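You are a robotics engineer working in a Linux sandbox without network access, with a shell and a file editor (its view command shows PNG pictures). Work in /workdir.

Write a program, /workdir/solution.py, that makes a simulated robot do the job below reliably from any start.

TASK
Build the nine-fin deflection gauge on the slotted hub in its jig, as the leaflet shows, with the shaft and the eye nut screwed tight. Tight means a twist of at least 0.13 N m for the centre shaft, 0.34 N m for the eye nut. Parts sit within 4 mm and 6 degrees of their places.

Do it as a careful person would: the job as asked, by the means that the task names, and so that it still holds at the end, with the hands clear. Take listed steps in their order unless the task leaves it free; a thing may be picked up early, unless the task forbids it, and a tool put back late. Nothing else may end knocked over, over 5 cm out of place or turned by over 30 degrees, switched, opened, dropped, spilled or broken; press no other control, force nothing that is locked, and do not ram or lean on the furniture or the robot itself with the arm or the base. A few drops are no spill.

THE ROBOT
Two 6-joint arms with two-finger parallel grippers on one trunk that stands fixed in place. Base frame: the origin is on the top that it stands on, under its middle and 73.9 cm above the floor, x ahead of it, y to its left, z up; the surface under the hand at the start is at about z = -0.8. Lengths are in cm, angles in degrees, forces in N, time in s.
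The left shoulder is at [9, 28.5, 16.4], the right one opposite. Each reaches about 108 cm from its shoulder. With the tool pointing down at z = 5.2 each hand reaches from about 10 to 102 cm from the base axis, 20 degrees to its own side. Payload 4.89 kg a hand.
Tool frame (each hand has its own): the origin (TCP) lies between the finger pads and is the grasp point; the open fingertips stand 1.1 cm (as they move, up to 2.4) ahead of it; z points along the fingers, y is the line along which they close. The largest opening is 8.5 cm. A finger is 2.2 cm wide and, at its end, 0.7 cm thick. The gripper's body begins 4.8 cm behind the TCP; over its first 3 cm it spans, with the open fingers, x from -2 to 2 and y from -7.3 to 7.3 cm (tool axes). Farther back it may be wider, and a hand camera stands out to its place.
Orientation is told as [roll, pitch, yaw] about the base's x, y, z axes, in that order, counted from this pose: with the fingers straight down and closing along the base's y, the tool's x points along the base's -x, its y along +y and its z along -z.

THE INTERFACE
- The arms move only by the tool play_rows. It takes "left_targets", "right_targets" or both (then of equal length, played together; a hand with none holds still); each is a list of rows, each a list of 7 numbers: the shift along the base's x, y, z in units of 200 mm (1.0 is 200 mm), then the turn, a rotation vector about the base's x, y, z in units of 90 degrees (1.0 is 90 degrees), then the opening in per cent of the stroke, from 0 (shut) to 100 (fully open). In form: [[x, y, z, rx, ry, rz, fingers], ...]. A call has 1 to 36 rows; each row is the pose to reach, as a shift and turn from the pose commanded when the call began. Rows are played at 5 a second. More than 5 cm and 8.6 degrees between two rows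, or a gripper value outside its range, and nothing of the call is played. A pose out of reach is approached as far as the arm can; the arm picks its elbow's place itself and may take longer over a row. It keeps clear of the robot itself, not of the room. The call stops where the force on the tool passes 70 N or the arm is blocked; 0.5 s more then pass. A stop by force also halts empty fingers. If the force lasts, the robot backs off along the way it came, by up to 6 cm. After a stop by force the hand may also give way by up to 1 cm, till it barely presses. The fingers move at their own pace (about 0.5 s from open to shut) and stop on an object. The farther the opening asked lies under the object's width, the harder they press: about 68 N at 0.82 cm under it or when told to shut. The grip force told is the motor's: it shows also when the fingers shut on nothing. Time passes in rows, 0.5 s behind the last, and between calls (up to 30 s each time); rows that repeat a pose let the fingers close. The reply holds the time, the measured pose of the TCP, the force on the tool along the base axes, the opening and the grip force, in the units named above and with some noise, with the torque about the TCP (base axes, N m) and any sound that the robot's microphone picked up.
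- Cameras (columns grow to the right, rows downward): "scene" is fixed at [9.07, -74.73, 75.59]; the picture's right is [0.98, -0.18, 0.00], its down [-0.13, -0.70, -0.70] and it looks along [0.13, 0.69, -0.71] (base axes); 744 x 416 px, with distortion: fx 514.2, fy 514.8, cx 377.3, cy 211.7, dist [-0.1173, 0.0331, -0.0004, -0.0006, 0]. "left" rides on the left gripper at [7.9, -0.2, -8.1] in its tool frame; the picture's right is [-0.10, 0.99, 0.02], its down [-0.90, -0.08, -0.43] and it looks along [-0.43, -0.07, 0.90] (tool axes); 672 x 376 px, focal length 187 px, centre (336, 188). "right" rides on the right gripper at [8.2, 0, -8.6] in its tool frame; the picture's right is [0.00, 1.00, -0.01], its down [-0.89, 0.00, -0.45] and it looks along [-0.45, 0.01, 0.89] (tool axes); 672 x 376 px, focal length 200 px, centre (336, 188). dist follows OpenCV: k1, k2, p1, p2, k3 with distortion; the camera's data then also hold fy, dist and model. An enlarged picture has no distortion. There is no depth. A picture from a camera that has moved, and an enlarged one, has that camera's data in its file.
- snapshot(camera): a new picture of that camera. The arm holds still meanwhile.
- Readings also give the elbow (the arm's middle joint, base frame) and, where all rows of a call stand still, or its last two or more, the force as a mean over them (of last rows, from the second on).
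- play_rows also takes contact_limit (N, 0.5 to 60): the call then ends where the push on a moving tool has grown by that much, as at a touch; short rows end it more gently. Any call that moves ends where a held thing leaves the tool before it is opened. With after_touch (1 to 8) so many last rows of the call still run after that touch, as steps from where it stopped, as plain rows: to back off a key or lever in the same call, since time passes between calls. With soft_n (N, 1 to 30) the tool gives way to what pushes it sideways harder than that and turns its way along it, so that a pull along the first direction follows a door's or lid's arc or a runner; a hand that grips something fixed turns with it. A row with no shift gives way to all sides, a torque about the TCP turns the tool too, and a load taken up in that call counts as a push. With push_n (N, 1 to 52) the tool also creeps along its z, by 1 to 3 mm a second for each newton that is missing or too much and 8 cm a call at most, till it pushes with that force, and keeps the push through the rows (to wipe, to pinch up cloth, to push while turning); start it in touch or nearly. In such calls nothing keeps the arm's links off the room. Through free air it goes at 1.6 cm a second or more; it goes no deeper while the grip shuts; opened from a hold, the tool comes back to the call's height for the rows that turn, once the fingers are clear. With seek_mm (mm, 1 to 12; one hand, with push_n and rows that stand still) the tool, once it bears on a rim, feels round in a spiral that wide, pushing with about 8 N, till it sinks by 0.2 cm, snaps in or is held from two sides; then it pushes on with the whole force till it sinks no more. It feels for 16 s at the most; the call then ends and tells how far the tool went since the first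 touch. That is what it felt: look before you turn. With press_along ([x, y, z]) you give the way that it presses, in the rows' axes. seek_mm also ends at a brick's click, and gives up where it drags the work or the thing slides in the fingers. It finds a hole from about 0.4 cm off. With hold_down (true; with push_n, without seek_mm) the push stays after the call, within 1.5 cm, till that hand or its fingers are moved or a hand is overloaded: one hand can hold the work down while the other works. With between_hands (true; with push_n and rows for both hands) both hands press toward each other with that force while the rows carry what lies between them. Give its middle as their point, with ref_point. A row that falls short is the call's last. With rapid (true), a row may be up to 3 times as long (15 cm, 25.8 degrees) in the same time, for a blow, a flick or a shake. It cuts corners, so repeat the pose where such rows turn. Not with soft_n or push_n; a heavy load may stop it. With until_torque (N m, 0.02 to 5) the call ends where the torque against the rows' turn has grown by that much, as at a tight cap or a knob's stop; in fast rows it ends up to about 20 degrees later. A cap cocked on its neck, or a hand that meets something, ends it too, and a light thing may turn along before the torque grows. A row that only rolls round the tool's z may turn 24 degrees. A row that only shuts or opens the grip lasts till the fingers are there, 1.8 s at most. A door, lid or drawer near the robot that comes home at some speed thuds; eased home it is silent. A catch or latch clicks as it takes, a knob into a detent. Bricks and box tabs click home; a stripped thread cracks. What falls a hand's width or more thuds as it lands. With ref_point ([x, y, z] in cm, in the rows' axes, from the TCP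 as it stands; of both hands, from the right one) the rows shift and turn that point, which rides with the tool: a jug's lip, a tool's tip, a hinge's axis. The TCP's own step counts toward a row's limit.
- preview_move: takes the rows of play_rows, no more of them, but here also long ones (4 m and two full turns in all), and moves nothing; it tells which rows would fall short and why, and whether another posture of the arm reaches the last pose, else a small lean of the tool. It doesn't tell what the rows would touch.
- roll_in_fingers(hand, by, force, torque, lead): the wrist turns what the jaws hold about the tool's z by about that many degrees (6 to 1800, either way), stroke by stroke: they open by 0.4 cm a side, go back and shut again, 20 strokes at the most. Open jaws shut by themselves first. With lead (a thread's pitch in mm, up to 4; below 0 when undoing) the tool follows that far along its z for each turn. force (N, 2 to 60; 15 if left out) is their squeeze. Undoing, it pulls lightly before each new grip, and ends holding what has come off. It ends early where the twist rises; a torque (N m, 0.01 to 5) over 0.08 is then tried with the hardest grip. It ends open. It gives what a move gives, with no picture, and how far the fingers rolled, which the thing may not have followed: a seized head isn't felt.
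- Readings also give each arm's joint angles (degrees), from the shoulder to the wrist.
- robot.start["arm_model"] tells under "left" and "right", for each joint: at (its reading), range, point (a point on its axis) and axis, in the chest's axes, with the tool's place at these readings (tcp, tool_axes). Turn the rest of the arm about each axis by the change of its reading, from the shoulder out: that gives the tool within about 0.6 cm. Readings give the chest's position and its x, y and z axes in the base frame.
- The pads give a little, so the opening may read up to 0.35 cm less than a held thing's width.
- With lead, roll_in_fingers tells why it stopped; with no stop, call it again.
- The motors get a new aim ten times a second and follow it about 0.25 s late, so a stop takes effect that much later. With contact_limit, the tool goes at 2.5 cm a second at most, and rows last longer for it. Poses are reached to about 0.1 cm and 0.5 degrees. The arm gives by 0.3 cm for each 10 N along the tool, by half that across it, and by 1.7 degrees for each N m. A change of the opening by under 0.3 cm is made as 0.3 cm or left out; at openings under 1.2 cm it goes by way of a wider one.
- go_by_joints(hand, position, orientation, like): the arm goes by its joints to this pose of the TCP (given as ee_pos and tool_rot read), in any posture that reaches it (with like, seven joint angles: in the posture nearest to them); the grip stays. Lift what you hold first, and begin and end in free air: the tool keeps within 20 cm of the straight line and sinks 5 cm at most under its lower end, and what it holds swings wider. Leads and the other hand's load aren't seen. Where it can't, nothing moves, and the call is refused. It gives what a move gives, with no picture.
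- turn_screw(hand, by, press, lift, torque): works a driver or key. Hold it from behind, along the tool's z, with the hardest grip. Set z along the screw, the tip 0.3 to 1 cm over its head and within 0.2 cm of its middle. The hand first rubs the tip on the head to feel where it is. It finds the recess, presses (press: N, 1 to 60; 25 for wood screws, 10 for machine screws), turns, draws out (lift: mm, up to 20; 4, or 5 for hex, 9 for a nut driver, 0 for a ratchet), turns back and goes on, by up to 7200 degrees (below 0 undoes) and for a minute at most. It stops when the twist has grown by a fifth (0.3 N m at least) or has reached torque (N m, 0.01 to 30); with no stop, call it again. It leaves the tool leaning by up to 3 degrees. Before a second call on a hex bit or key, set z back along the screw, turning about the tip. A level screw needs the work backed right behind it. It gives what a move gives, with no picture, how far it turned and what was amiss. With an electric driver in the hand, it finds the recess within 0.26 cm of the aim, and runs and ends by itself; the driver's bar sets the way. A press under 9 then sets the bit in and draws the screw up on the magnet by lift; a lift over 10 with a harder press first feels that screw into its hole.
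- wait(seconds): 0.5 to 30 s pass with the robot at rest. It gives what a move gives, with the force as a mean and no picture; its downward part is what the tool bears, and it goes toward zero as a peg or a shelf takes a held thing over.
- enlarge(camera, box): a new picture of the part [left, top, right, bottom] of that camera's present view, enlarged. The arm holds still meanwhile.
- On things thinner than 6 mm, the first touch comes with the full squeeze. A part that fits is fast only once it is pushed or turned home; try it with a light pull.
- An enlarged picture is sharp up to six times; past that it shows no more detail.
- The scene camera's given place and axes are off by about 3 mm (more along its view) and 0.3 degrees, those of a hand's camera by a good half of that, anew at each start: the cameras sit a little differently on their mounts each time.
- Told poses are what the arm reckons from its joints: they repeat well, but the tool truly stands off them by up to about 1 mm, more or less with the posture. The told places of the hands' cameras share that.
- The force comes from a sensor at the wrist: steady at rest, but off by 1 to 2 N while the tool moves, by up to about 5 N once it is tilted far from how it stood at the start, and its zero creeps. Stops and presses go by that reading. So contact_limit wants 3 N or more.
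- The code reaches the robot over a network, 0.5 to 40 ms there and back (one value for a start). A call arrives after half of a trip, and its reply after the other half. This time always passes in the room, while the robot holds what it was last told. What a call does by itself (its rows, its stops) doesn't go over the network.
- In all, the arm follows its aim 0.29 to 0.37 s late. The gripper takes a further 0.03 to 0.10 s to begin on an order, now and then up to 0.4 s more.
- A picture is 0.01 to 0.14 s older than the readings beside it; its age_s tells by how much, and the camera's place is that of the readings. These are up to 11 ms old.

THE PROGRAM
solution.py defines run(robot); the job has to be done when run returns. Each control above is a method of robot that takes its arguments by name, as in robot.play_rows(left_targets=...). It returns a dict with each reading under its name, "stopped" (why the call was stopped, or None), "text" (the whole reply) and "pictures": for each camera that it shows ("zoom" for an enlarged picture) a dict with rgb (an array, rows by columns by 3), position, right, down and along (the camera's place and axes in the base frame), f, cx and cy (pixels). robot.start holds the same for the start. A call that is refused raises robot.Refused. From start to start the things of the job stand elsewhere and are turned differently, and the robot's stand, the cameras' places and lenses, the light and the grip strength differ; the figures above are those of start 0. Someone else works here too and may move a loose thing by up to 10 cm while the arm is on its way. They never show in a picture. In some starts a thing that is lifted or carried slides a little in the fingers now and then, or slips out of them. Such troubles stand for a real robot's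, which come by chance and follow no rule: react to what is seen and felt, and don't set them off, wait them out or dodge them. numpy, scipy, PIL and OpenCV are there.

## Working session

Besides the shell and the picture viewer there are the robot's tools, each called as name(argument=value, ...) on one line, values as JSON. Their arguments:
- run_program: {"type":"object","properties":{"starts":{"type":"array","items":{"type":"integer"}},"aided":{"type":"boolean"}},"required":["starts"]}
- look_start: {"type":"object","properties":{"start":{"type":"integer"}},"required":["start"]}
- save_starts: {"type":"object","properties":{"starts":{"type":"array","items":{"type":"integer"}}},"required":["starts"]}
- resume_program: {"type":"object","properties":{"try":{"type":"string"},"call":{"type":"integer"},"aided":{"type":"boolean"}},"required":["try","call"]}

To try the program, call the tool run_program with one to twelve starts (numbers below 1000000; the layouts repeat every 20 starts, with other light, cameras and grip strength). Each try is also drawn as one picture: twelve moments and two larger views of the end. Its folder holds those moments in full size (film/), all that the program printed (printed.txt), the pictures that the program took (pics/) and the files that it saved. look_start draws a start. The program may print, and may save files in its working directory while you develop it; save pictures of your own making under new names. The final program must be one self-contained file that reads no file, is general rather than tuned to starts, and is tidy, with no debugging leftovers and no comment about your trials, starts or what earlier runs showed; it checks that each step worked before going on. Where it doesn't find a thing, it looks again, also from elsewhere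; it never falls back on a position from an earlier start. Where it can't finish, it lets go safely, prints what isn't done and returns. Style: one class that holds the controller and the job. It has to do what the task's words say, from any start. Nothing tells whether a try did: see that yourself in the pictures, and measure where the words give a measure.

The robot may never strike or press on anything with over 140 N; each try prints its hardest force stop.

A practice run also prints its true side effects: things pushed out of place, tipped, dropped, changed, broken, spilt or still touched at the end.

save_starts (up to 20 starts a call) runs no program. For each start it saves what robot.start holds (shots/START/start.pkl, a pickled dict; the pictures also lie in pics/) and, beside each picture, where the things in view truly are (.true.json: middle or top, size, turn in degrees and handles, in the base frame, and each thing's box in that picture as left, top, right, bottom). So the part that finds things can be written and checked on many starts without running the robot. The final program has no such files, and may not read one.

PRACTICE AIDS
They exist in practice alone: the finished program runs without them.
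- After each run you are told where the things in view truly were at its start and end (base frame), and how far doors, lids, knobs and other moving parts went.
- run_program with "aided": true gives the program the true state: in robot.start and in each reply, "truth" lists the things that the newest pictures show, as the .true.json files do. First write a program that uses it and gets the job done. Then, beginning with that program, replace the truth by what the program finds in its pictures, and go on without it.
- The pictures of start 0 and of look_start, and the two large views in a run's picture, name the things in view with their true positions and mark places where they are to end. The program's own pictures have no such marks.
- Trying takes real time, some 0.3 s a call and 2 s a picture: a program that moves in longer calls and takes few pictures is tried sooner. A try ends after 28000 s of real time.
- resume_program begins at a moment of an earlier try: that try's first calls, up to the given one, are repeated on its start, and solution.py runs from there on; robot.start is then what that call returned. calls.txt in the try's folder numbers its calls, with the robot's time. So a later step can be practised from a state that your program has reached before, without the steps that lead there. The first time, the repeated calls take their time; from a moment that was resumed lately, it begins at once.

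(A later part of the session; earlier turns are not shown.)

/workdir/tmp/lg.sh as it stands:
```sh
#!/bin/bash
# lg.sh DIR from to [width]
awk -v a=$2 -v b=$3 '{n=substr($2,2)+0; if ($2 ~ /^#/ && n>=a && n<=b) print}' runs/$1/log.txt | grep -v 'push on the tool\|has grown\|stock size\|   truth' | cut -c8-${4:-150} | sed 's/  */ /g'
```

```bash
cd /workdir; ls runs/040_start431 | tr '\n' ' ' | cut -c1-3000; echo; awk '{n=substr($2,2)+0; if ($2 ~ /^#/ && n>=429 && n<=466) print}' runs/040_start431/log.txt | cut -c1-220; cat dev/dbg.py
```

```text
calls.txt film film.png log.txt o0100_m_shaft.jpg o0102_m_shaft.jpg o0108_realign_hub.jpg o0121_sits_shaft.jpg o0131_sits_shaft.jpg o0136_m_fin.jpg o0150_m_fin.jpg o0165_m_fin.jpg o0167_m_fin.jpg o0173_realign_hub.jpg o0183_sits_fin.jpg o0186_m_fin.jpg o0188_m_fin.jpg o0195_realign_hub.jpg o0205_sits_fin.jpg o0207_m_fin.jpg o0209_m_fin.jpg o0215_realign_hub.jpg o0224_sits_fin.jpg o0227_m_fin.jpg o0229_m_fin.jpg o0236_realign_hub.jpg o0245_sits_fin.jpg o0248_m_fin.jpg o0250_m_fin.jpg o0256_realign_hub.jpg o0266_sits_fin.jpg o0269_m_fin.jpg o0271_m_fin.jpg o0277_realign_hub.jpg o0286_sits_fin.jpg o0289_m_fin.jpg o0291_m_fin.jpg o0297_realign_hub.jpg o0307_sits_fin.jpg o0310_m_fin.jpg o0312_m_fin.jpg o0318_realign_hub.jpg o0337_sits_fin.jpg o0341_m_fin.jpg o0343_m_fin.jpg o0349_realign_hub.jpg o0359_sits_fin.jpg o0361_m_cap.jpg o0363_m_cap.jpg o0377_sits_cap.jpg o0380_m_washer.jpg o0382_m_washer.jpg o0393_realign_cap.jpg o0405_sits_washer.jpg o0407_m_collar.jpg o0409_m_collar.jpg o0420_realign_cap.jpg o0429_sits_collar.jpg o0433_m_nut.jpg o0436_m_nut.jpg o0450_sight_nut.jpg o0452_sight_nut.jpg o0460_realign_cap.jpg pics printed.txt room.npz solution.py state0097.pkl state0131.pkl state0137.pkl state0151.pkl state0183.pkl state0205.pkl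 state0224.pkl state0245.pkl state0266.pkl state0286.pkl state0307.pkl state0337.pkl state0359.pkl state0377.pkl state0405.pkl state0429.pkl stock0097.pkl stock0148.pkl stock0163.pkl 

 959.2 #429   sits 0.76 collar at [41.85 -0.77 21.95] tilt 0.2 yaw -13
 959.2 #429    sits True [ 0.   -0.07 -0.03]
 959.2 #429 MOUNT nut 14 cpu 117
 959.2 #429   plan right cost 0.14 [ -31.   28.    2.   -0.    0. -104.] cam -1.0
 968.5 #433   measure 0.61 nut at [ 37.71 -44.82   0.8 ] tilt 100.1 yaw -135
 968.5 #433   plan right cost 0.14 [ -31.   28.    2.   -0.    0. -104.] cam -1.0
 977.3 #436   measure 0.53 nut at [ 37.74 -44.82   0.77] tilt 102.5 yaw -137
 985.9 #442   lower short -0.08 push [ 0.2 -0.1  0.7]
 988.4 #444   shut 4.65 of 4.45 [0.2, -0.4, 1.0] 44.1
 992.2 #447   meeting [ 53.77  34.33  30.78 -52.13   8.91   6.86]
1001.3 #450   sight 0.22 nut at [23.74 11.48 29.55] tilt 49.5 yaw 66
1005.0 #452   sight 0.26 nut at [24.02 11.3  29.58] tilt 50.2 yaw 66
1010.4 #455   shut 1.05 of 0.95 [-2.0, 3.1, 1.7] 43.6
1021.4 #460   realign 0.61 cap at [41.81 -0.69 19.01] tilt 0.0 yaw 27
1021.4 #460    moved [-0.04  0.01 -0.  ] q [-36.  54.  33.  -0.  -0.  82.] held nut at [41.81 -0.68 31.5 ] tilt 0.1 yaw -134
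1029.5 #465   lower short 1.26 push [-0.9  0.4  1.9]

import sys, time, pickle, os, traceback, json
np.set_printoptions(precision=2,suppress=True,linewidth=200)
LOG=open("log.txt","w"); ME=[None]
def print(*a): LOG.write("%6.1f #%d "%(ME[0].now['t'],ME[0].n)+" ".join(map(str,a))+"\n"); LOG.flush()
NAMES={'cap':'nose cap','shaft':'centre shaft','washer':'brass washer','collar':'red collar','nut':'eye nut','fin':'gauge fin','hub':'slotted hub'}
def off(part):
    T=[t for t in ME[0].now.get('truth') or [] if t['name']==NAMES[part.kind]]; m=middle_of(part)
    s='%s at %s tilt %.1f yaw %.0f'%(part.kind,m,np.degrees(np.arccos(np.clip(part.R[2,2],-1,1))),bearing(part.R[:,2 if lies(part) else 0]))
    if T: t=min(T,key=lambda t:norm(m-t['centre'])); s+=' | off %s tilt %s yaw %s'%(m-t['centre'],t.get('tilt'),t.get('yaw'))
    return s
def draw(tag,part,pieces,others=()):
    ims=[]
    for v in pieces[-4:]:
        k=360/max(v.rgb.shape[:2]); im=cv2.resize(v.rgb,None,fx=k,fy=k,interpolation=cv2.INTER_CUBIC); im=np.clip(im*min(2.2,220/np.percentile(im,98)),0,255).astype(np.uint8)
        for u in (project(v,seen_edges(part,v,others)[0])+.5)*k-.5: cv2.circle(im,(int(round(u[0]*16)),int(round(u[1]*16))),9,(0,255,0),-1,cv2.LINE_AA,4)
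        ims.append(np.pad(im,((0,362-im.shape[0]),(0,2),(0,0))))
    if ims: cv2.imwrite('o%04d_%s_%s.jpg'%(ME[0].n,tag,part.kind),np.hstack(ims)[:,:,::-1])
_fit,_like,_measure,_detect=fit,likeness,measure,likeliest; LAST=[None]
def likeness(part,pieces,shifts=np.zeros((1,3)),others=(),step=0.):
    r=_like(part,pieces,shifts,others,step); LAST[0]=(part,pieces,others,r.max()); return r
def measure(part,views,others,reach):
    r,s=_measure(part,views,others,reach); print('  measure %.2f'%s,off(r)); draw('m',r,cut(views,r,.5),others); return r,s
def likeliest(batches,count,*a):
    S=[]
    def spy():
        for b in batches: b=list(b); S.extend(b); yield b
    r=_detect(spy(),count,*a); print(' detect',S and S[0][0].kind,count,'->',len(r),'best left %.2f'%max([s for p,s in S if not overlaps(p,r)]+[0]))
    for p in r: print('    %.2f'%[s for q,s in S if q is p][0],off(p))
    return r
def last(tag):
    p,pc,o,s=LAST[0]; print('  %s %.2f'%(tag,s),off(p)); draw(tag,p,pc,o)
_sighted=sighted
def sighted(*a): r=_sighted(*a); last('sight'); return r
class Dbg(GaugeBuilder):
    n=0
    def call(s,control,**a):
        s.n+=1
        if a.get('contact_limit')==12 and len(a.get('left_targets') or a['right_targets'])>0 and sys._getframe(2).f_code.co_name=='travel': print('  slowly',len(a.get('left_targets') or a['right_targets']))
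        try: return GaugeBuilder.call(s,control,**a)
        finally:
            ex=[l[:130] for l in s.now['text'].split('\n') if not l.startswith(('left_','right_','chest','t:','left joints','right joints','taken','stops so far')) and 'as much as was asked' not in l and 'of its own' not in l]
            if ex: print('   >',control,ex)
    def place(s,hand,seat):
        k=s.load[hand].kind; s.rng=getattr(s,'rng',None) or np.random.default_rng(int(abs(s.bench)*1e6)+SEED)
        s.done=getattr(s,'done',[])
        if s.done.count(k)<DROPS.count(k) and (k!='fin' or s.rng.random()<.12*DROPS.count(k)+.1 or len(s.built)==10):
            s.done.append(k); load=s.load[hand]; depth=PARTS[k].depth*s.size[2]; p,R=carrying(load,seat)
            q=s.route(hand,posture(hand,p+(depth+(3.5 if k in LYING else 1.8))*UP,R)); i=s.rng.integers(len(q)); j=max(i-6,0)
            if j: s.play(hand,*poses(hand,q[:j]))
            P,Rs=poses(hand,q[j:i+3]); p0,R0=s.pose(hand); w=s.width(hand)+.7
            rows=np.c_[(P-p0)/20,turn_of(Rs@R0.T)/90,np.where(np.arange(len(P))>=i-j,100*w/STROKE,0)]
            s.load[hand]=None; s.opening[hand]=w; s.call('play_rows',**{hand+'_targets':rows.tolist()}); s.missed_at=s.pose(hand)[0]
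            print('DROP',k); raise RuntimeError('forced %s row %d/%d at %s'%(k,i,len(q),s.missed_at))
        return GaugeBuilder.place(s,hand,seat)
    def look_round(s,place):
        r=GaugeBuilder.look_round(s,place); print('   truth',[(t['name'],t['centre'],t.get('tilt')) for t in s.now.get('truth') or [] if t['name']==NAMES[s.kind] and (s.kind!='fin' or t.get('tilt',0)>3)]); return r
    def mount(s,kind):
        s.kind=kind
        pickle.dump({k:v for k,v in vars(s).items() if k not in('robot','now','overviews','room','searches')},open('state%04d.pkl'%s.n,'wb'))
        print('MOUNT',kind,len(s.built),'cpu %.0f'%time.process_time()); GaugeBuilder.mount(s,kind)
    def map_room(s):
        GaugeBuilder.map_room(s); np.savez_compressed('room.npz',floor=s.room.floor,distance=s.room.distance.astype(np.float16))
    def take_stock(s,views,*a):
        def pack(v): d=dict(vars(v)); d['rgb']=cv2.imencode('.png',v.rgb)[1]; d.pop('unblocked'); d.pop('wood',0); return d
        pickle.dump(([pack(v) for v in views],[pack(v) for v in s.overviews] if len(views)>9 else [],{k:getattr(s,k) for k in('built','loose','fixtures','phantoms','size','bench')}),open('stock%04d.pkl'%s.n,'wb'))
        print('stock size',s.size,'bench %.2f'%s.bench,off(s.built[0]),'arm',s.error['left'][6:]); GaugeBuilder.take_stock(s,views,*a)
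    def prepare(s): GaugeBuilder.prepare(s); print('  fixtures',[(f.kind,f.p.round(1).tolist(),round(bearing(f.R[:,0]))) for f in s.fixtures if f.kind!='rack'])
    def plan_grasp(s,part):
        w=GaugeBuilder.plan_grasp(s,part); print('  plan',w.hand,'cost %.2f'%w.cost,posture(w.hand,w.p,w.R).round(),'cam %.1f'%(w.R[:,0]@part.R[:,2 if lies(part) else 0])); return w
    def plan_meeting(s,g): r=GaugeBuilder.plan_meeting(s,g); print('  meeting',r[0]); return r
    def realign(s,hand,seat): r=GaugeBuilder.realign(s,hand,seat); last('realign'); print('   moved',r.p-seat.p,'q',s.posture(hand).round(),'held',off(s.held(hand))); return r
    def shut_on(s,hand,part,width):
        try: return GaugeBuilder.shut_on(s,hand,part,width)
        finally: print('  shut %.2f of %.2f'%(s.width(hand),width),s.now[hand+'_contact_force'],s.now[hand+'_grasp_force'])
    def lower(s,hand,z,free,*a): r=GaugeBuilder.lower(s,hand,z,free,*a); print('  lower short %.2f'%r,'push',s.f-free); return r
    def force_at_rest(s,hand): s.g=getattr(s,'f',0); s.f=GaugeBuilder.force_at_rest(s,hand); return s.f
    def twist(s,hand): r=GaugeBuilder.twist(s,hand); print('  twist',r,'spin %.0f z %.2f'%tuple(s.posture(hand)[[5,2]]),s.now[hand+'_contact_force']); return r
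    def sits(s,hand,seat): r=GaugeBuilder.sits(s,hand,seat); last('sits'); print('   sits',r,middle_of(LAST[0][0])-middle_of(seat)); return r
def run(robot):
    if RESUME and robot.start['t']>1: robot.start={**robot.start,**robot.wait(seconds=.5),'pictures':{h:robot.snapshot(camera=h)['pictures'][h] for h in HANDS}}
    b=ME[0]=Dbg(robot)
    try:
        if RESUME and robot.start['t']>1:
            d,n=RESUME; vars(b).update(pickle.load(open('/workdir/runs/%s/state%04d.pkl'%(d,n),'rb'))); z=np.load('/workdir/runs/%s/room.npz'%d); b.room=Record(floor=z['floor'],distance=z['distance'].astype(np.float32))
            for kind in ORDER[len(b.built)-1:][:STEPS]: b.persevere(PARTS[kind].name,b.mount,kind); kind in('shaft','nut') and b.persevere(kind,getattr(b,'tighten_'+kind))
        else: b.run()
    except Exception: print(traceback.format_exc())
    print('END cpu %.0f'%time.process_time())
```

```bash
cd /workdir; cat dev/p4.py
```

```text
# ---------------------------------------------------------------- how the parts rest and are held

# name, seat on the hub, depth of the fit, likeness beyond doubt
PARTS = {kind: Record(name=name, seat=np.array(seat), depth=depth, plain=plain) for kind, name, seat, depth, plain in (
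    ('shaft', 'centre shaft', (0, 0, 1.3), .85, .4),
    ('fin', 'fin', (2.16, 0, -TAB_HEIGHT), TAB_HEIGHT, .4),
    ('cap', 'nose cap', (0, 0, 10.83), 6.7, .4),
    ('washer', 'brass washer', (0, 0, 14.92), 2.6, .52),
    ('collar', 'red collar', (0, 0, 15.42), 2.1, .58),
    ('nut', 'eye nut', (0, 0, 16.92), .75, .55))}
ORDER = ['shaft'] + 9 * ['fin'] + ['cap', 'washer', 'collar', 'nut']
THREADED = ('shaft', 'nut')
CAP_TOP = HUB_HEIGHT + 13.15
ALL_ROUND = 5

# a point to grip at, how far the fingertips go past it, and how wide the part is there
STANDING = {'shaft': ((0, 0, 11.6), -.35, 1.49),
            'fin': ((2.37, 0, FIN_HEIGHT), 3.65, .53),
            'cap': ((0, 0, 2.4), -.12, 3.2),
            'washer': ((0, 0, 0), 0, 3.44),
            'collar': ((0, 0, 0), -.05, 4.1),
            'nut': ((0, 0, EYE_HEIGHT), 1.15, .97)}
LYING = {'shaft': [((0, 0, z), .8, 2.55) for z in (5.5, 8, 2.5)],
         'fin': [((FIN_WIDTH / 2, 0, z), .3, FIN_WIDTH) for z in (7.13, 5, 9.26)] + [((1.12, 0, .2), .3, 2.25)],
         'nut': [((0, 0, EYE_HEIGHT), .8, 4.57)]}

# the tool's tilts, and its turns with their awkwardness
LYING_APPROACHES = {'shaft': ((0, 10, 20, 35, 50), {0: 0, 180: 2}),
                    'fin': ((0, 20, 35, 50), {0: 0, 180: .3}),
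                    'nut': ((0, 10, 20, 30, 42), {0: 0, 15: .2, -15: .2, 30: .7, -30: .7, 180: 2, 152: 2.7, -152: 2.7})}


def middle_of(part):
    return at(part, DRAWINGS[part.kind].box.mean(0))


def top_of(part):
    return at(part, DRAWINGS[part.kind].box)[:, 2].max()


def lies(part):
    return part.kind in LYING and part.R[2, 2] < .8


def upright(part):
    return part.R[2, 2] > .997


def flat(part):
    return np.ptp(at(part, DRAWINGS[part.kind].box)[:, 2]) < 1.3


def lent_likeness(part):
    """The likeness that the straight edges of other things may lend to a long part that is taken to lie."""
    return lies(part) * {'fin': .28, 'shaft': .12}.get(part.kind, 0)


def end_for_end(fin):
    return thing('fin', at(fin, FIN_HEIGHT * UP), fin.R * (1, -1, -1), fin.size)


def leanings(part, most):
    """The part and, as a fin has play in a slot, that fin leaning to either side."""
    leans = np.arange(-most, most + .1, .75) if part.kind == 'fin' and not lies(part) else [0.]
    return [moved(part, R=turn(part.R[:, 0], lean)) for lean in leans]


def tiltings(part, most):
    """The part, tilted by up to this much to every side about the point where it is gripped."""
    pivot = at(part, STANDING[part.kind][0])
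    return [moved(part, (R - AXES) @ (part.p - pivot), R) for R in turn(lattice(most, most / 3))]


def attitudes(kind, size, bench):
    """Sets of guesses at how the part rests, the likeliest first, each with the heights of its clearest edges."""
    wide, _, tall = size

    def standing(foot, edges, step=360):
        z = bench + foot * tall
        return [thing(kind, z * UP, R, size) for R in turn(UP, np.arange(0., 360, step))], z + np.array(edges) * tall

    def lying(height, rise, edge, step):
        axes = heading(np.arange(0., 360, step)) + np.tan(np.radians(rise)) * UP
        return [thing(kind, (bench + height) * UP, frame(z, np.cross(UP, z)), size) for z in axes], [bench + edge]

    if kind == 'fin':
        return [standing(RACK_FLOOR, (FIN_HEIGHT - TAB_HEIGHT, FIN_HEIGHT), 7.5), lying(.27 * wide, 0, .4, 4)]
    if kind == 'shaft':
        first, *others = (standing(foot, (11.6, 15.3, SHAFT_HEIGHT)) for foot in (BOARD_HEIGHT, 0, HUB_HEIGHT + 1))
        return [first, lying(1.28 * wide, 0, 1.2, 4), *others]
    if kind == 'nut':
        on_its_side = [lying(1.35 * wide, -11.5, .8, 15), lying(1.25 * wide + BOARD_HEIGHT * tall, -25, 1.1, 15),
                       lying(1.37 * wide, 5, 1.5, 15)]
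        return on_its_side + [standing(foot, (1.4, EYE_HEIGHT + EYE_RADIUS), 15) for foot in (0, BOARD_HEIGHT, CAP_TOP)]
    edges = {'cap': (1.85, 4.1), 'washer': (.4,), 'collar': (.7,)}[kind]
    return [standing(foot, edges) for foot in (0, BOARD_HEIGHT, RACK_HEIGHT, CAP_TOP)]


def nearest_pieces(views, part, margin, count=8):
    middle = middle_of(part)
    showing = [view for view in views if shown(view, project(view, middle), -60)]
    return cut(sorted(showing, key=lambda view: norm(view.eye - middle))[:count], part, margin)


def neighbours(part, others):
    return [other for other in others if norm(middle_of(other) - middle_of(part)) < 16]


def core_of(part):
    return at(part, EYE_HEIGHT * UP) if part.kind == 'nut' else middle_of(part)


def overlaps(part, others):
    """Whether the part would share its room with one of the others, or be a ring that hovers over a ring."""
    def clash(other):
        if {part.kind, other.kind} <= {'washer', 'collar', 'nut'}:
            return norm((core_of(other) - core) * (1, 1, .4)) < 2
        room = float(part.kind == 'fin' and (upright(part) or other.kind == 'fin'))
        return thing_gaps(np.r_[core, 0], [other]) < room

    core = core_of(part)
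    return any(map(clash, others))


def cocked(seat):
    """The ways in which a part may jam askew on the way into its seat."""
    if seat.kind != 'fin':
        return tiltings(moved(seat, .6 * UP), 9)
    return [moved(seat, np.interp(tilt, (5, 9, 18), (0, .95, 1.65)) * UP, turn(seat.R[:, 1], tilt))
            for tilt in np.arange(-4., 19)]


def seen_on(seat, views, others, askew=False):
    """The part as the views show it on or just over this seat, and its likeness there."""
    pieces, others = cut(views, seat, .5 + 2 * askew), neighbours(seat, others)
    guesses = [moved(seat, z * UP) for z in np.arange(-.4, 2.1, .2)] + leanings(seat, 3) + askew * cocked(seat)
    start = search(guesses, pieces, lattice(.16, .08), .08, others)
    seen = fit(start, pieces, np.array([.1, .1, .3, 1, 1, 3]) * (1 + askew), .2 * (1 + askew), others)
    return seen, likeness(seen, pieces, others=others)[0]


def sightings(views, kind, size, bench, known, seats):
    """Batches of parts that the views may show, each with its likeness as a share of one beyond doubt.

    Views from all round one place also show a part that has come to rest askew.
    """
    def refined(guesses, askew, plain=0.):
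        for guess in [guess for guess in guesses if not overlaps(guess, known)][:24]:
            pieces, near = nearest_pieces(views, guess, .5), neighbours(guess, known * askew)
            if askew:
                guess = guess if kind == 'fin' else search(tiltings(guess, 15), pieces, lattice(.3, .3), .3)
                part = fit(guess, pieces, [.5, .5, .5, 6, 6, 6], .5, near)
            else:
                part = fit(guess, pieces, [.5, .5, .2, 0, 0, 5 * (kind in LYING)], .3)
            if kind == 'fin' and part.R[2, 2] < 0:
                part = end_for_end(part)
            if not overlaps(part, known):
                beyond_doubt = max(plain, PARTS[kind].plain + lent_likeness(part))
                yield part, likeness(part, pieces, others=near)[0] / beyond_doubt

    all_round = len(views) == ALL_ROUND
    if kind == 'fin' and all_round:
        in_slots = [seen_on(seat, views, known, askew=True) for seat in seats if not overlaps(seat, known)]
        fallen = refined(fallen_fins(views, size, bench, known), True, .6)
        yield [*((fin, score / .5) for fin, score in in_slots), *fallen]
    for guesses, heights in attitudes(kind, size, bench):
        places = candidates(views, guesses, heights, 6 + 2 * ORDER.count(kind))
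        yield refined(places, all_round and kind in ('shaft', 'cap', 'nut'))


def likeliest(batches, count, phantoms, least):
    """Up to so many of the sighted parts whose share is above the least; false sightings count against a place."""
    scored, found = [], []
    for batch in batches:
        scored += [(share - .15 * sum(overlaps(part, [old]) for old in phantoms if old.kind == part.kind), part)
                   for part, share in batch]
        found, sure = [], 0
        for score, part in sorted(scored, key=lambda pair: -pair[0]):
            if score > least and len(found) < count and not overlaps(part, found):
                found.append(part)
                sure += score > 1
        if sure == count:
            break
    return found


def stature(views, fins, bench):
    """The parts' size in height, by the fins that stand in their racks."""
    fins = [moved(fin, (bench + RACK_FLOOR * fin.size[2] - fin.p[2]) * UP) for fin in fins]
    return np.median([fit(fin, nearest_pieces(views, fin, .5), [.3, .3, 0, 0, 0, 3, 0, .04]).size[2] for fin in fins])


def find_fixtures(views, hub, bench):
    """The jig's foot, and the parts board if the views show it."""
    guesses = [thing('jig', hub.p * LEVEL + bench * UP, R @ hub.R, hub.size) for R in turn(UP, np.arange(9) * 40.)]
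    jig = search(guesses, nearest_pieces(views, guesses[0], 3), lattice(.2, .2), .3, [hub])
    guesses = [thing('board', bench * UP, R, hub.size) for R in turn(UP, np.arange(0., 180, 2))]
    fixtures, best = [jig], .4
    for guess in candidates(views, guesses, [bench + BOARD_HEIGHT * hub.size[2]], 12):
        if all(norm((guess.p - shoulder) * LEVEL) > 12 for shoulder in SHOULDER.values()):
            pieces, along = nearest_pieces(views, guess, 3), np.outer(np.arange(-3, 3, .15), guess.R[:, 0])
            board = fit(search([guess], pieces, along, .15), pieces, [.5, .5, 0, 0, 0, 2])
            if (score := likeness(board, pieces)[0]) > best:
                fixtures, best = [jig, board], score
    return fixtures


def measure(part, views, others, reach):
    """The part where these close views show it, and its likeness there."""
    pieces = cut(views, part, reach)
    others = neighbours(part, others)
    spin = 5 * (lies(part) or part.kind in ('fin', 'nut'))
    guesses = [moved(guess, middle_of(part) - middle_of(guess)) for guess in leanings(part, 4.5)]
    start = search(guesses, pieces, lattice(reach, .12), .12, others)
    free = fit(start, pieces, [.5, .5, .3, 4, 4, spin], .35, others)
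    score = likeness(free, pieces, others=others)[0]
    if free.R[2, 2] > .99:
        plumb = thing(part.kind, part.p, frame(UP, part.R[:, 0]), part.size)
        plumb = fit(moved(plumb, middle_of(free) - middle_of(plumb)), pieces, [.5, .5, .3, 0, 0, spin], .25, others)
        if (plumb_score := likeness(plumb, pieces, others=others)[0]) > score - .04:
            return plumb, plumb_score
    return free, score


def sighted(part, views, axes, slack):
    """A held part as these views show it, given how far it may be off along these axes."""
    pieces = cut(views, part, .4)
    seen = fit(search([part], pieces, lattice(.3, .1) @ axes.T, .1), pieces, slack, .3, axes=axes)
    return seen if likeness(seen, pieces)[0] > .3 else part


def holding(part, spot, R, back, floor=-99.):
    """The grasp of this spot by a tool that comes from the back, its fingertips staying above the floor.

    A leaning tool grips near the lower corner of its pads.
    """
    point, depth, width = at(part, spot[0]), spot[1], spot[2] * part.size[0]
    lean, farthest = R[:, 0] @ back, .95 if part.kind == 'washer' else .7
    aside = np.clip(4 * lean, -farthest, farthest)
    tips = point + aside * R[:, 0] + ((1.1 - abs(aside)) * abs(lean) - depth) * back
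    raised = max(floor + 1.1 * abs(R[2, 0]) + (width / 2 + .7) * abs(R[2, 1]) - tips[2], 0)
    tips = tips + raised * back
    rise = ((at(part, DRAWINGS[part.kind].box) - tips) @ back).max() + 1.1 * abs(lean) + 2.5
    p = tips - fingertip(width) * R[:, 2]
    return Record(part=part, p=p, R=R, back=back, hover=p + rise * back, width=width, opening=width + 1.7,
                  shallow=max(raised - .7 * abs(lean) - .17, 0))


def holds(part):
    """Where the part can be taken: the part, the spot and its rank, the side to come from and the camera's side."""
    if not lies(part):
        yield part, STANDING[part.kind], 0, part.R[:, 2], part.R[:, 0]
    elif part.kind == 'fin':
        for fin in (part, end_for_end(part)):
            edge, face, _ = (fin.R * np.sign(fin.R[2])).T
            if edge[2] > .4:
                for rank, z in enumerate((7.13, 5)):
                    yield fin, ((FIN_WIDTH * (fin.R[2, 0] > 0), 0, z), 1.6, .53), rank, edge, -fin.R[:, 2]
            rolls = (0, min(edge[2], .25))[:1 + int(edge[2] > .05)] if face[2] > .4 else ()
            for (rank, (point, depth, width)), roll in product(enumerate(LYING['fin']), rolls):
                spot = point, depth + roll * width / 2, width
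                yield fin, spot, rank + 4 * roll, unit(face + roll * edge), -fin.R[:, 2]
    else:
        across = part.R[:, 0] if part.kind == 'nut' and abs(part.R[2, 0]) > .1 else unit(np.cross(UP, part.R[:, 2]))
        for rank, spot in enumerate(LYING[part.kind]):
            yield part, spot, rank, unit(UP - across * across[2]), -part.R[:, 2]


def grasps(part, bench):
    """The ways to take the part from where it rests, each with its own awkwardness.

    A lying part is taken so that its top stays free for the other hand.
    """
    if lies(part):
        tilts, yaws = LYING_APPROACHES[part.kind]
    else:
        tilts = 0, 10, 20, 30
        yaws = {0: 0, 180: .3} if part.kind in ('fin', 'nut') else dict.fromkeys(range(0, 360, 10), 0)
    ways, tilts = [], tilts + tuple(-tilt for tilt in tilts[1:])
    for (taken, spot, rank, back, ahead), yaw, tilt in product(holds(part), yaws, tilts):
        way = holding(taken, spot, turn(back, yaw) @ frame(-back, ahead) @ turn(LEFT, tilt), back, bench)
        way.cost = .3 * rank + yaws[yaw] + abs(tilt) / 40 + (tilt / max(tilts)) ** 2
        over_top = max(-way.R[:, 2] @ taken.R[:, 2], 0) * lies(part)
        if over_top < (.1 if part.kind == 'fin' else .4):
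            way.cost += 6 * over_top + 15 * way.shallow * (part.kind == 'fin')
            way.opening -= .7 * (lies(part) and part.kind != 'nut')
            ways.append(way)
    return ways


def difference(way, other):
    """How unlike two grasps are; from about 1 on they have little in common."""
    return np.hypot(norm(turn_of(way.R @ other.R.T)) / 25, norm(way.p - other.p) / 3)


def free_spot(load):
    """Where a second hand takes a part that is held lying: by its top, away from the nearer finger."""
    point, depth, width = STANDING[load.kind]
    return point + .7 * load.R[0, 0] * np.sign(load.R[0, 2]) * AHEAD * (load.kind == 'nut'), depth, width


def in_tool(part, p, R):
    return thing(part.kind, (part.p - p) @ R, R.T @ part.R, part.size)


def carrying(load, goal):
    """The tool's pose that brings its load to the goal."""
    R = goal.R @ load.R.T
    return goal.p - R @ load.p, R


def load_balls(load, sag):
    """Balls in the tool's axes that fill the load, also where it would be after sliding this far."""
    rows = {'fin': [(x, 0, z, 1) for x, end, count in ((1, .8, 6), (4.2, 3.3, 4))
                    for z in np.linspace(end, FIN_HEIGHT - end, count)],
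            'shaft': [(0, 0, z, 1.4) for z in range(1, 16, 2)], 'nut': [(0, 0, 1, 1.6), (0, 0, EYE_HEIGHT, 2.3)],
            'cap': [(*(4.3 * heading(a) + 1.2 * UP), 1.4) for a in np.arange(12) * 30.]}.get(load.kind, [(0, 0, 1, 2)])
    balls = np.c_[at(load, np.array(rows)[:, :3]), np.array(rows)[:, 3]]
    return np.r_[balls, balls + (0, 0, sag, 0)]
```

```bash
cd /workdir/runs/040_start431; python -c "
import cv2,numpy as np
fs=['o0433_m_nut.jpg','o0436_m_nut.jpg','o0450_sight_nut.jpg','o0452_sight_nut.jpg','o0460_realign_cap.jpg']
ims=[cv2.imread(f) for f in fs]
r1=ims[1]; r2=np.hstack([ims[3],ims[4]])
W=max(r1.shape[1],r2.shape[1])
cv2.imwrite('/workdir/tmp/a.png',np.vstack([np.pad(r,((0,0),(0,W-r.shape[1]),(0,0))) for r in (r1,r2)]))
"; ls pics | tail -8; sed -n 436,462p calls.txt | cut -c1-200
```

```text
480_zoom.json
480_zoom.png
495_zoom.json
495_zoom.png
497_zoom.json
497_zoom.png
505_zoom.json
505_zoom.png
436 977.4 s enlarge
437 978.5 s play_rows
438 981.0 s play_rows
439 982.0 s wait
440 984.0 s play_rows
441 985.1 s wait
442 985.9 s play_rows
443 986.7 s play_rows
444 988.4 s play_rows
445 989.6 s play_rows
446 990.5 s play_rows
447 992.2 s play_rows
448 998.5 s play_rows
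449 1001.3 s play_rows
450 1001.4 s enlarge
451 1005.0 s play_rows
452 1005.1 s enlarge
453 1006.0 s play_rows
454 1009.2 s play_rows
455 1010.4 s play_rows
456 1011.5 s play_rows
457 1012.9 s play_rows
458 1016.9 s play_rows
459 1021.4 s play_rows
460 1021.4 s enlarge
461 1022.6 s wait
462 1023.4 s play_rows
```

View /workdir/tmp/a.png

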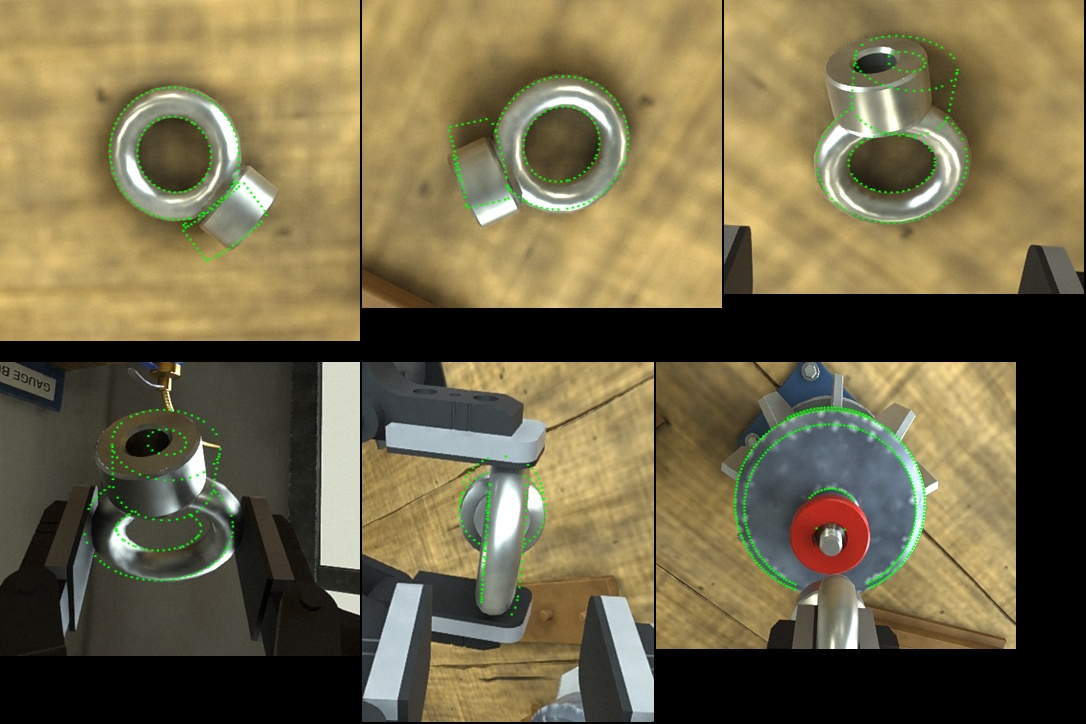

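```bash
cd /workdir; awk '{n=substr($2,2)+0; if ($2 ~ /^#/ && n>=575) print}' runs/040_start431/log.txt | cut -c1-260; sed -n 574,595p runs/040_start431/calls.txt; cat dev/p3.py
```

```text
1137.5 #575   lower short 1.24 push [-1.1 -0.9  1.9]
1138.4 #576 eye nut: it doesn't go into its seat
1149.0 #579    > play_rows ['left hand out of reach, approached as far as the arm can: row 1 (row 1: joint 3 at its end (1 is at the shoulder); short by 1.8 cm']
1149.0 #579 letting go: the arm didn't get there
1150.7 #580    > play_rows ['left hand out of reach, approached as far as the arm can: row 5 (row 5: joint 3 at its end (1 is at the shoulder); short by 1.7 cm']
1151.5 #581 letting go: the arm didn't get there
1163.0 #584    > play_rows ['left hand out of reach, approached as far as the arm can: row 1 (row 1: joint 3 at its end (1 is at the shoulder); short by 1.7 cm']
1163.0 #584 letting go: the arm didn't get there
1163.0 #584 Stopped: a hand can't be freed. Not fitted or not tight: 1 eye nut.
1164.7 #585    > play_rows ['left hand out of reach, approached as far as the arm can: row 5 (row 5: joint 3 at its end (1 is at the shoulder); short by 1.8 cm']
1165.5 #586 letting go: the arm didn't get there
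1173.9 #589    > play_rows ['left hand out of reach, approached as far as the arm can: row 1 (row 1: joint 3 at its end (1 is at the shoulder); short by 1.7 cm']
1173.9 #589 letting go: the arm didn't get there
1175.7 #590    > play_rows ['left hand out of reach, approached as far as the arm can: row 5 (row 5: joint 3 at its end (1 is at the shoulder); short by 1.7 cm']
1176.5 #591 letting go: the arm didn't get there
1184.3 #592 END cpu 119
574 1136.7 s wait
575 1137.5 s play_rows
576 1138.4 s play_rows
577 1143.4 s play_rows
578 1148.1 s play_rows
579 1149.0 s play_rows
580 1150.7 s play_rows
581 1151.5 s play_rows
582 1157.0 s play_rows
583 1162.1 s play_rows
584 1163.0 s play_rows
585 1164.7 s play_rows
586 1165.5 s play_rows
587 1171.0 s play_rows
588 1173.0 s play_rows
589 1173.9 s play_rows
590 1175.7 s play_rows
591 1176.5 s play_rows
592 1184.3 s play_rows
# ---------------------------------------------------------------- the arms

HANDS = ('left', 'right')
OTHER = {'left': 'right', 'right': 'left'}
INWARD = {'left': -1, 'right': 1}
SHOULDER = {hand: np.array([6., -42. * INWARD[hand], 16.4]) for hand in HANDS}
UPPER_ARM, FOREARM, WRIST_ASIDE, WRIST_AHEAD, TOOL_LENGTH = 42.5, 39.2, 13.4, 10., 24.2
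STROKE, ROW_SHIFT, ROW_TURN = 8.5, 4.4, 7.8
FINGERS_DOWN = np.diag([-1., 1., -1.])


def downward(yaw, tilt=0.):
    return turn(UP, yaw) @ turn(LEFT, tilt) @ FINGERS_DOWN


def fingertip(opening):
    """How far the fingertips stand ahead of the TCP."""
    return np.sqrt(5.7 ** 2 - (opening / 2 - .62) ** 2) - 3.3


def posture(hand, p, R):
    """Poses in the arm's own terms: azimuth, stretch, height, and the wrist's pitch, roll and spin."""
    wrist = p - TOOL_LENGTH * R[..., 2] - SHOULDER[hand]
    radius = np.maximum(norm(wrist[..., :2]), WRIST_ASIDE + .1)
    azimuth = bearing(wrist) - INWARD[hand] * np.degrees(np.arcsin(WRIST_ASIDE / radius))
    angles = Rotation.from_matrix(turn(UP, -azimuth) @ R @ FINGERS_DOWN).as_euler('YXZ', degrees=True)
    return np.stack([wrap(azimuth), np.sqrt(radius ** 2 - WRIST_ASIDE ** 2), p[..., 2], *angles.T], -1)


def poses(hand, q):
    """The tool's places and axes for rows of postures."""
    R = turn(UP, q[:, 0]) @ Rotation.from_euler('YXZ', q[:, 3:], degrees=True).as_matrix() @ FINGERS_DOWN
    p = SHOULDER[hand] + q[:, 1:2] * heading(q[:, 0]) + WRIST_ASIDE * heading(q[:, 0] + 90 * INWARD[hand])
    return (p + TOOL_LENGTH * R[:, :, 2]) * LEVEL + q[:, 2:3] * UP, R


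def wrist_in_plane(q):
    """How far ahead of and above the shoulder the forearm ends."""
    pitch, roll = np.radians(q[:, 3:5].T)
    return (q[:, 1] - WRIST_AHEAD * np.cos(pitch),
            q[:, 2] + TOOL_LENGTH * np.cos(pitch) * np.cos(roll) + WRIST_AHEAD * np.sin(pitch) - SHOULDER['left'][2])


def overreach(q):
    ahead, above = wrist_in_plane(q)
    return np.maximum(ahead - np.sqrt(np.maximum((UPPER_ARM + FOREARM - .7) ** 2 - above ** 2, 0)), 0)


def barred(q):
    """Which postures are out of reach, folded too tightly, or so near a singular one that the arm might flip."""
    return ((overreach(q) > .01) | (np.hypot(*wrist_in_plane(q)) < 15.8) | (q[:, 1] < 8)
            | (abs(q[:, 4:]) > (62, 171)).any(1))


def arm_angles(q):
    """The upper arm's lean and the elbow's bend."""
    ahead, above = wrist_in_plane(q)
    span = np.clip(np.hypot(ahead, above), 4, UPPER_ARM + FOREARM - 1e-6)
    lean = np.arctan2(ahead, above) - np.arccos((span ** 2 + UPPER_ARM ** 2 - FOREARM ** 2) / (2 * span * UPPER_ARM))
    return np.degrees([lean, np.arccos((span ** 2 - UPPER_ARM ** 2 - FOREARM ** 2) / (2 * UPPER_ARM * FOREARM))])


def between(hand, start, end):
    """Rows of postures within reach from the start to the end, the last one twice."""
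    def rows(count):
        q = np.linspace(start, end, count + 1)
        q[:, 1] -= overreach(q)
        return q
    p, R = poses(hand, rows(20))
    longest = max(norm(np.diff(p, axis=0)).max() / ROW_SHIFT, norm(turn_of(R[1:] @ R[:-1].mT)).max() / ROW_TURN)
    q = rows(int(20 * longest) + 1)
    return np.r_[q[1:], q[-1:]]


def through(hand, *corners):
    legs = [between(hand, a, b) for a, b in pairwise(corners) if abs(a - b).max() > 1e-6]
    return np.concatenate(legs or [corners[:1]])


def hand_balls(opening):
    """Balls that fill the fingers (first), the gripper and its camera, in the tool's axes."""
    tip, half = fingertip(opening), opening / 2
    finger = (.4, .4, .4), (.5, 1.2, .5), (.65, 2.2, .65), (.7, 3.3, .7), (1.4, 4.5, .7), (2.6, 5.1, .7), (4.1, 5.7, .7)
    fingers = [(x * (1.1 - r), y * (half + out), tip - back, r)
               for x, y, (out, back, r) in product((1, -1), (1, -1), finger)]
    links = [(0, y * across, z, 2) for y, (across, z) in
             product((1, -1), ((2.9 + .6 * half, tip - 7.4), (4.2 + .25 * half, -7), (1.5, -6.8), (4.3, -9.5)))]
    body = [(0, 0, -12, 4), (0, 0, -15, 4.4), (0, 0, -19, 4.2), (0, 0, -24.2, 4.5),
            (8.2, 0, -9, 2.1), (5.5, 0, -12, 2), (-4.3, 0, -12.5, 2.2)]
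    return np.array(fingers + links + body)


FINGERS, HAND, LOWER_ARM, ELBOW, TRUNK = np.s_[:, :28], np.s_[:, :47], np.s_[:, :53], np.s_[:, 53:55], np.s_[:, 53:]
MAST = np.array([(0, 0, 1, 6), (0, 0, 8, 6)] + [(2 - z / 5, 0, z, 3.) for z in range(14, 100, 4)])
STAND = np.r_[MAST, [(6, y, z, 7.) for y in (42, -42) for z in (2, 9, 16)]]


def arm_balls(hand, q, opening, load=np.zeros((0, 4))):
    """For rows of postures, balls that fill the arm from the fingertips to the shoulder, and its load."""
    p, R = poses(hand, q)
    out, aside = heading(q[:, 0]), heading(q[:, 0] + 90 * INWARD[hand])
    ahead, above = wrist_in_plane(q)
    lean = np.radians(arm_angles(q)[0])[:, None]
    wrist = SHOULDER[hand] + ahead[:, None] * out + above[:, None] * UP
    upper = UPPER_ARM * (np.sin(lean) * out + np.cos(lean) * UP)
    elbow = SHOULDER[hand] + upper
    links = ([((wrist + WRIST_ASIDE * aside + p - TOOL_LENGTH * R[:, :, 2]) / 2, 4.2)]
             + [(wrist + d * aside, 5) for d in (WRIST_ASIDE, 6.5, -.5)]
             + [(wrist + t * (elbow - wrist), 4.2) for t in np.arange(1, 7) / 7]
             + [(elbow + d * aside, 6) for d in (2.7, 14.5)]
             + [(SHOULDER[hand] + 13.8 * aside + t * upper, 5.2) for t in np.arange(1, 6) / 6]
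             + [(SHOULDER[hand] + d * aside, 6) for d in (6, 11, 15.8)])
    links = np.stack([np.c_[centre, np.full(len(q), r)] for centre, r in links], 1)

    def carried(balls):
        return np.concatenate([p[:, None] + balls[:, :3] @ R.mT,
                               np.broadcast_to(balls[:, 3:], (len(q), len(balls), 1))], 2)
    return np.concatenate([carried(hand_balls(opening)), links], 1), carried(load)


def gaps(balls, others):
    """For each ball, the gap to the nearest of the others."""
    a, b = balls[..., :3], others[:, :3]
    squares = (a ** 2).sum(-1)[..., None] + (b ** 2).sum(1) - 2 * a @ b.T
    return (np.sqrt(abs(squares)) - others[:, 3]).min(-1) - balls[..., 3]


# ---------------------------------------------------------------- the room

CEILING, ELBOW_ROOM = 34, 66
CYLINDERS = {'hub': [(5.6, -6.3, 0), (1.6, 0, .7), (.5, 0, 2.2)],
             'shaft': [(1.3, 0, 11.6), (.75, 11.6, 16.8)], 'cap': [(5.6, 0, 2.4), (1.6, 0, 4.1)],
             'washer': [(1.75, 0, .5)], 'collar': [(2.05, 0, .9)], 'nut': [(1.4, 0, 1.4)]}
BOXES = {'fin': [((0, -.3, 0), (2.3, .3, 14.3)), ((0, -.3, 2.2), (5.15, .3, 12.1))],
         'rack': [((-3.2, -2.8, -.8), (5.4, 2.8, 0)), ((-2.1, -2.15, -.8), (4.35, 2.15, 1.85))],
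         'nut': [((-2.3, -.5, 1.4), (2.3, .5, 5.9))],
         'board': [((-12.3, -3.43, 0), (12.3, 3.43, BOARD_HEIGHT)), ((-9.6, -.6, 0), (9.6, .6, 2.55))],
         'jig': [((-5.2, -7.4, 0), (5.2, 7.4, 1.5))]}


def block_gap(excess):
    return norm(np.maximum(excess, 0)) + np.minimum(excess.max(-1), 0)


def thing_gaps(balls, parts):
    """For each ball, the gap to the nearest of these things, if that is under 6 cm."""
    flat = balls.reshape(-1, 4)
    gap = np.full(len(flat), 6.)
    for part in parts:
        near = np.flatnonzero(norm(flat[:, :3] - part.p) < 26 + flat[:, 3])
        q, (wide, _, tall) = (flat[near, :3] - part.p) @ part.R, part.size
        excesses = [np.c_[norm(q[:, :2]) - r * wide, np.maximum(low * tall - q[:, 2], q[:, 2] - high * tall)]
                    for r, low, high in CYLINDERS.get(part.kind, ())]
        excesses += [np.maximum(low * part.size - q, q - high * part.size) for low, high in BOXES.get(part.kind, ())]
        for excess in excesses:
            gap[near] = np.minimum(gap[near], block_gap(excess) - flat[near, 3])
    return gap.reshape(balls.shape[:-1])


def hulls(part):
    """The corners of the blocks that enclose the thing."""
    rim = heading(np.arange(12) * 30.)
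    return ([at(part, np.concatenate([r * rim + z * UP for z in ends])) for r, *ends in CYLINDERS.get(part.kind, ())]
            + [at(part, list(product(*zip(*box)))) for box in BOXES.get(part.kind, ())])


def bare_wood(view, z):
    """The pixels that have the colour of the bench top."""
    red, green, blue = cv2.split(np.log(blur(view.rgb.astype(np.float32), .8) + 3))
    hues = red - blue, green - (red + blue) / 2
    middle = np.array([5, -40, z]), (45, 80), 1
    valid = from_above(view, view.unblocked, *middle) > 0
    on_bench = [from_above(view, hue, *middle)[valid] for hue in hues]
    counts, *edges = np.histogram2d(*on_bench, 80, ((.1, 1.7), (-.4, .4)))
    cell = np.unravel_index(blur(counts, 2.5).argmax(), counts.shape)
    warm, tint = (hue - edge[i:i + 2].mean() for hue, edge, i in zip(hues, edges, cell))
    mask = ((warm > -.16) & (warm < .22) & (abs(tint) < .08)).astype(np.uint8)
    return cv2.morphologyEx(cv2.medianBlur(mask, 3), cv2.MORPH_OPEN, np.ones((5, 5))) * view.unblocked


def room_map(views, z, parts):
    """From each 1 cm cell the distance to anything unknown, below zero inside it.

    Something stands wherever the views show neither bare wood nor a known thing, and it is taken
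    to reach up as far as no view sees the wood through it.  Beyond the bench it counts as a wall.
    """
    floor, cells = CORNER + z * UP, EXTENT[:2]
    clear, covered = np.zeros(EXTENT[::-1], np.uint8), np.zeros(cells[::-1], np.uint8)
    for view in views:
        other = view.unblocked * (1 - view.wood)
        for corners in (corners for part in parts for corners in hulls(part)):
            pixels = cv2.convexHull(np.clip(project(view, corners), -9999, 9999).round().astype(np.int32))
            cv2.polylines(cv2.fillConvexPoly(other, pixels, 0), [pixels], True, 0, 5)
        covered += from_above(view, other, floor, cells, 1)
        for level in range(min(CEILING, int(view.eye[2] - z - 3))):
            clear[level] += from_above(view, view.wood, floor + level * UP, cells, 1)
    x, y = np.meshgrid(*(CORNER[i] + np.arange(cells[i]) for i in (0, 1)))
    foot = (covered >= 3 + 3 * clear[0].astype(int)) & (x > np.where(abs(abs(y) - 42) < 11, 17, 8))
    foot = ndimage.binary_opening(foot, np.ones((3, 3)))
    near, taken = ndimage.binary_dilation(foot), np.zeros(clear.shape, bool)
    taken[0] = foot
    for level in range(1, CEILING):
        taken[level] = ndimage.binary_dilation(taken[level - 1]) & (near if level < 22 else foot) & (clear[level] == 0)
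    if len(wood := np.argwhere(ndimage.binary_opening(clear[0] > covered, np.ones((7, 7))))):
        bench = cv2.fillConvexPoly(np.zeros_like(covered), cv2.convexHull(wood[:, ::-1].astype(np.int32)), 1)
        taken |= foot & (bench == 0)
    distance = ndimage.distance_transform_edt(~taken) - ndimage.distance_transform_edt(taken)
    return Record(floor=floor, distance=distance.astype(np.float32))


def room_gaps(room, balls):
    cell = np.moveaxis(balls[..., 2::-1] - room.floor[::-1], -1, 0)
    return ndimage.map_coordinates(room.distance, cell, order=1, mode='nearest') - balls[..., 3]
```

```bash
cd /workdir; tmp/lg.sh 040_start432 90 100 150 | head -40; echo ...; tmp/lg.sh 040_start432 385 940 150 | grep -v slowly | head -120
```

```text
#97 detect cap 1 -> 1 best left 0.51
#97 1.59 cap at [13.08 7.75 1.32] tilt 0.0 yaw 0
#97 detect collar 1 -> 1 best left 0.75
#97 1.54 collar at [39.68 -2.31 -0.07] tilt 0.0 yaw 0
#97 detect shaft 1 -> 1 best left 0.43
#97 1.31 shaft at [ 16.33 -14.1 8.26] tilt 0.0 yaw -0
#97 detect fin 9 -> 9 best left 0.59
#97 1.54 fin at [ 39.44 -27.89 6.66] tilt 0.0 yaw 173
#97 1.48 fin at [ 39.88 -24.09 6.69] tilt 0.0 yaw 173
#97 1.46 fin at [29.05 24.54 6.93] tilt 0.0 yaw 178
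#97 1.43 fin at [ 38.97 -31.67 6.7 ] tilt 0.0 yaw 173
#97 1.40 fin at [28.69 9.25 6.8 ] tilt 0.0 yaw 178
#97 1.38 fin at [28.81 13.06 6.81] tilt 0.0 yaw 178
#97 1.38 fin at [ 38.55 -35.48 6.68] tilt 0.0 yaw 173
#97 1.29 fin at [28.94 20.72 6.84] tilt 0.0 yaw 177
#97 1.20 fin at [28.93 16.89 6.77] tilt 0.0 yaw 178
#97 detect nut 1 -> 1 best left 0.00
#97 1.10 nut at [ 1.26 -24.54 0.4 ] tilt 101.5 yaw 118
#97 detect washer 1 -> 1 best left 0.92
#97 1.34 washer at [ 31.14 -18.37 -0.2 ] tilt 0.0 yaw 0
#97 fixtures [('jig', [29.9, -6.0, -0.3], 177), ('board', [11.3, -20.6, -0.3], 52)]
#97 MOUNT shaft 1 cpu 43
#97 plan right cost 0.16 [43. 27. 14. 0. 0. -3.] cam -0.8
...
#388 lower short 0.47 push [-1.1 -0.1 -1.3]
#391 lower short 0.04 push [-0.5 0.4 0.7]
#395 sits 0.78 collar at [30.08 -6.23 19.41] tilt 0.1 yaw -63
#395 sits True [ 0.11 -0.08 -0.29]
#395 MOUNT nut 14 cpu 63
#395 plan right cost 3.71 [ 85. 28. 2. 26. -16. 30.] cam -0.9
#399 measure 0.00 nut at [ 0.06 -24.54 0.39] tilt 101.5 yaw 118
#399 eye nut: it isn't where it seemed to be
#400 MOUNT nut 14 cpu 63
#410 detect nut 1 -> 1 best left 0.29
#410 1.26 nut at [ 1.46 -24.5 0.78] tilt 113.2 yaw 122
#410 plan right cost 2.53 [ 80. 28. 2. 27. -13. 23.] cam -1.0
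#415 measure 0.00 nut at [ 0.26 -24.5 0.78] tilt 113.2 yaw 122
#415 eye nut: it isn't where it seemed to be
#416 MOUNT nut 14 cpu 67
#426 detect nut 1 -> 0 best left 1.17
#484 detect nut 1 -> 1 best left 0.62
#484 1.30 nut at [ 1.33 -24.39 0.86] tilt 115.0 yaw 123
#484 plan right cost 2.25 [ 81. 28. 2. 27. -13. 24.] cam -1.0
#488 measure 0.00 nut at [ 0.13 -24.39 0.86] tilt 115.0 yaw 123
#488 eye nut: it isn't where it seemed to be
#489 MOUNT nut 14 cpu 113
#499 detect nut 1 -> 0 best left 1.24
#510 detect nut 1 -> 1 best left 0.72
#510 0.89 nut at [ 63.59 -23.93 1.24] tilt 85.5 yaw -92
#510 eye nut: neither hand can get at it
#511 MOUNT nut 14 cpu 160
#569 detect nut 1 -> 1 best left 0.60
#569 1.15 nut at [ 1.31 -24.39 0.77] tilt 115.0 yaw 124
#569 plan right cost 2.26 [ 82. 28. 2. 27. -13. 24.] cam -1.0
#573 measure 0.00 nut at [ 0.11 -24.39 0.77] tilt 115.0 yaw 124
#573 eye nut: it isn't where it seemed to be
#574 MOUNT nut 14 cpu 182
#584 detect nut 1 -> 0 best left 1.24
#642 detect nut 1 -> 1 best left 0.59
#642 1.29 nut at [ 1.31 -24.43 0.75] tilt 115.0 yaw 123
#642 plan right cost 2.25 [ 81. 28. 2. 27. -13. 24.] cam -1.0
#646 measure 0.00 nut at [ 0.11 -24.43 0.75] tilt 115.0 yaw 123
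#646 eye nut: it isn't where it seemed to be
#647 MOUNT nut 14 cpu 231
#657 detect nut 1 -> 1 best left 1.20
#657 0.93 nut at [ 15.03 -20.89 3.19] tilt 12.6 yaw -126
#657 plan right cost 1.00 [43. 24. 5. 8. -9. 9.] cam 0.9
#659 measure 0.27 nut at [ 15.51 -20.93 3.17] tilt 11.7 yaw -128
#659 eye nut: it isn't where it seemed to be
#660 MOUNT nut 14 cpu 257
#671 detect nut 1 -> 0 best left 1.30
#729 detect nut 1 -> 1 best left 1.31
#729 0.62 nut at [ 79.41 -69.98 0.34] tilt 101.5 yaw 15
#729 eye nut: neither hand can get at it
#730 MOUNT nut 14 cpu 304
#742 detect nut 1 -> 0 best left 1.16
#800 detect nut 1 -> 1 best left 1.14
#800 0.67 nut at [33.76 20.82 3.32] tilt 0.0 yaw -92
#800 plan left cost 0.25 [-15. 32. 5. 0. 0. 103.] cam 1.0
#803 measure 0.24 nut at [33.31 20.15 3.28] tilt 0.0 yaw -92
#803 eye nut: it isn't where it seemed to be
#804 MOUNT nut 14 cpu 349
#816 detect nut 1 -> 0 best left 0.61
#874 detect nut 1 -> 0 best left 1.31
#932 detect nut 1 -> 1 best left 1.32
#932 0.61 nut at [ 18.16 -17.08 3.34] tilt 0.0 yaw -126
#932 plan right cost 0.06 [35. 24. 5. 0. 0. 19.] cam 1.0
#934 measure 0.18 nut at [ 18.01 -16.68 3.37] tilt 0.0 yaw -127
#934 eye nut: it isn't where it seemed to be
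#935 Stopped: the eye nut failed 10 times. Not fitted or not tight: 1 eye nut.
#937 END cpu 419
```

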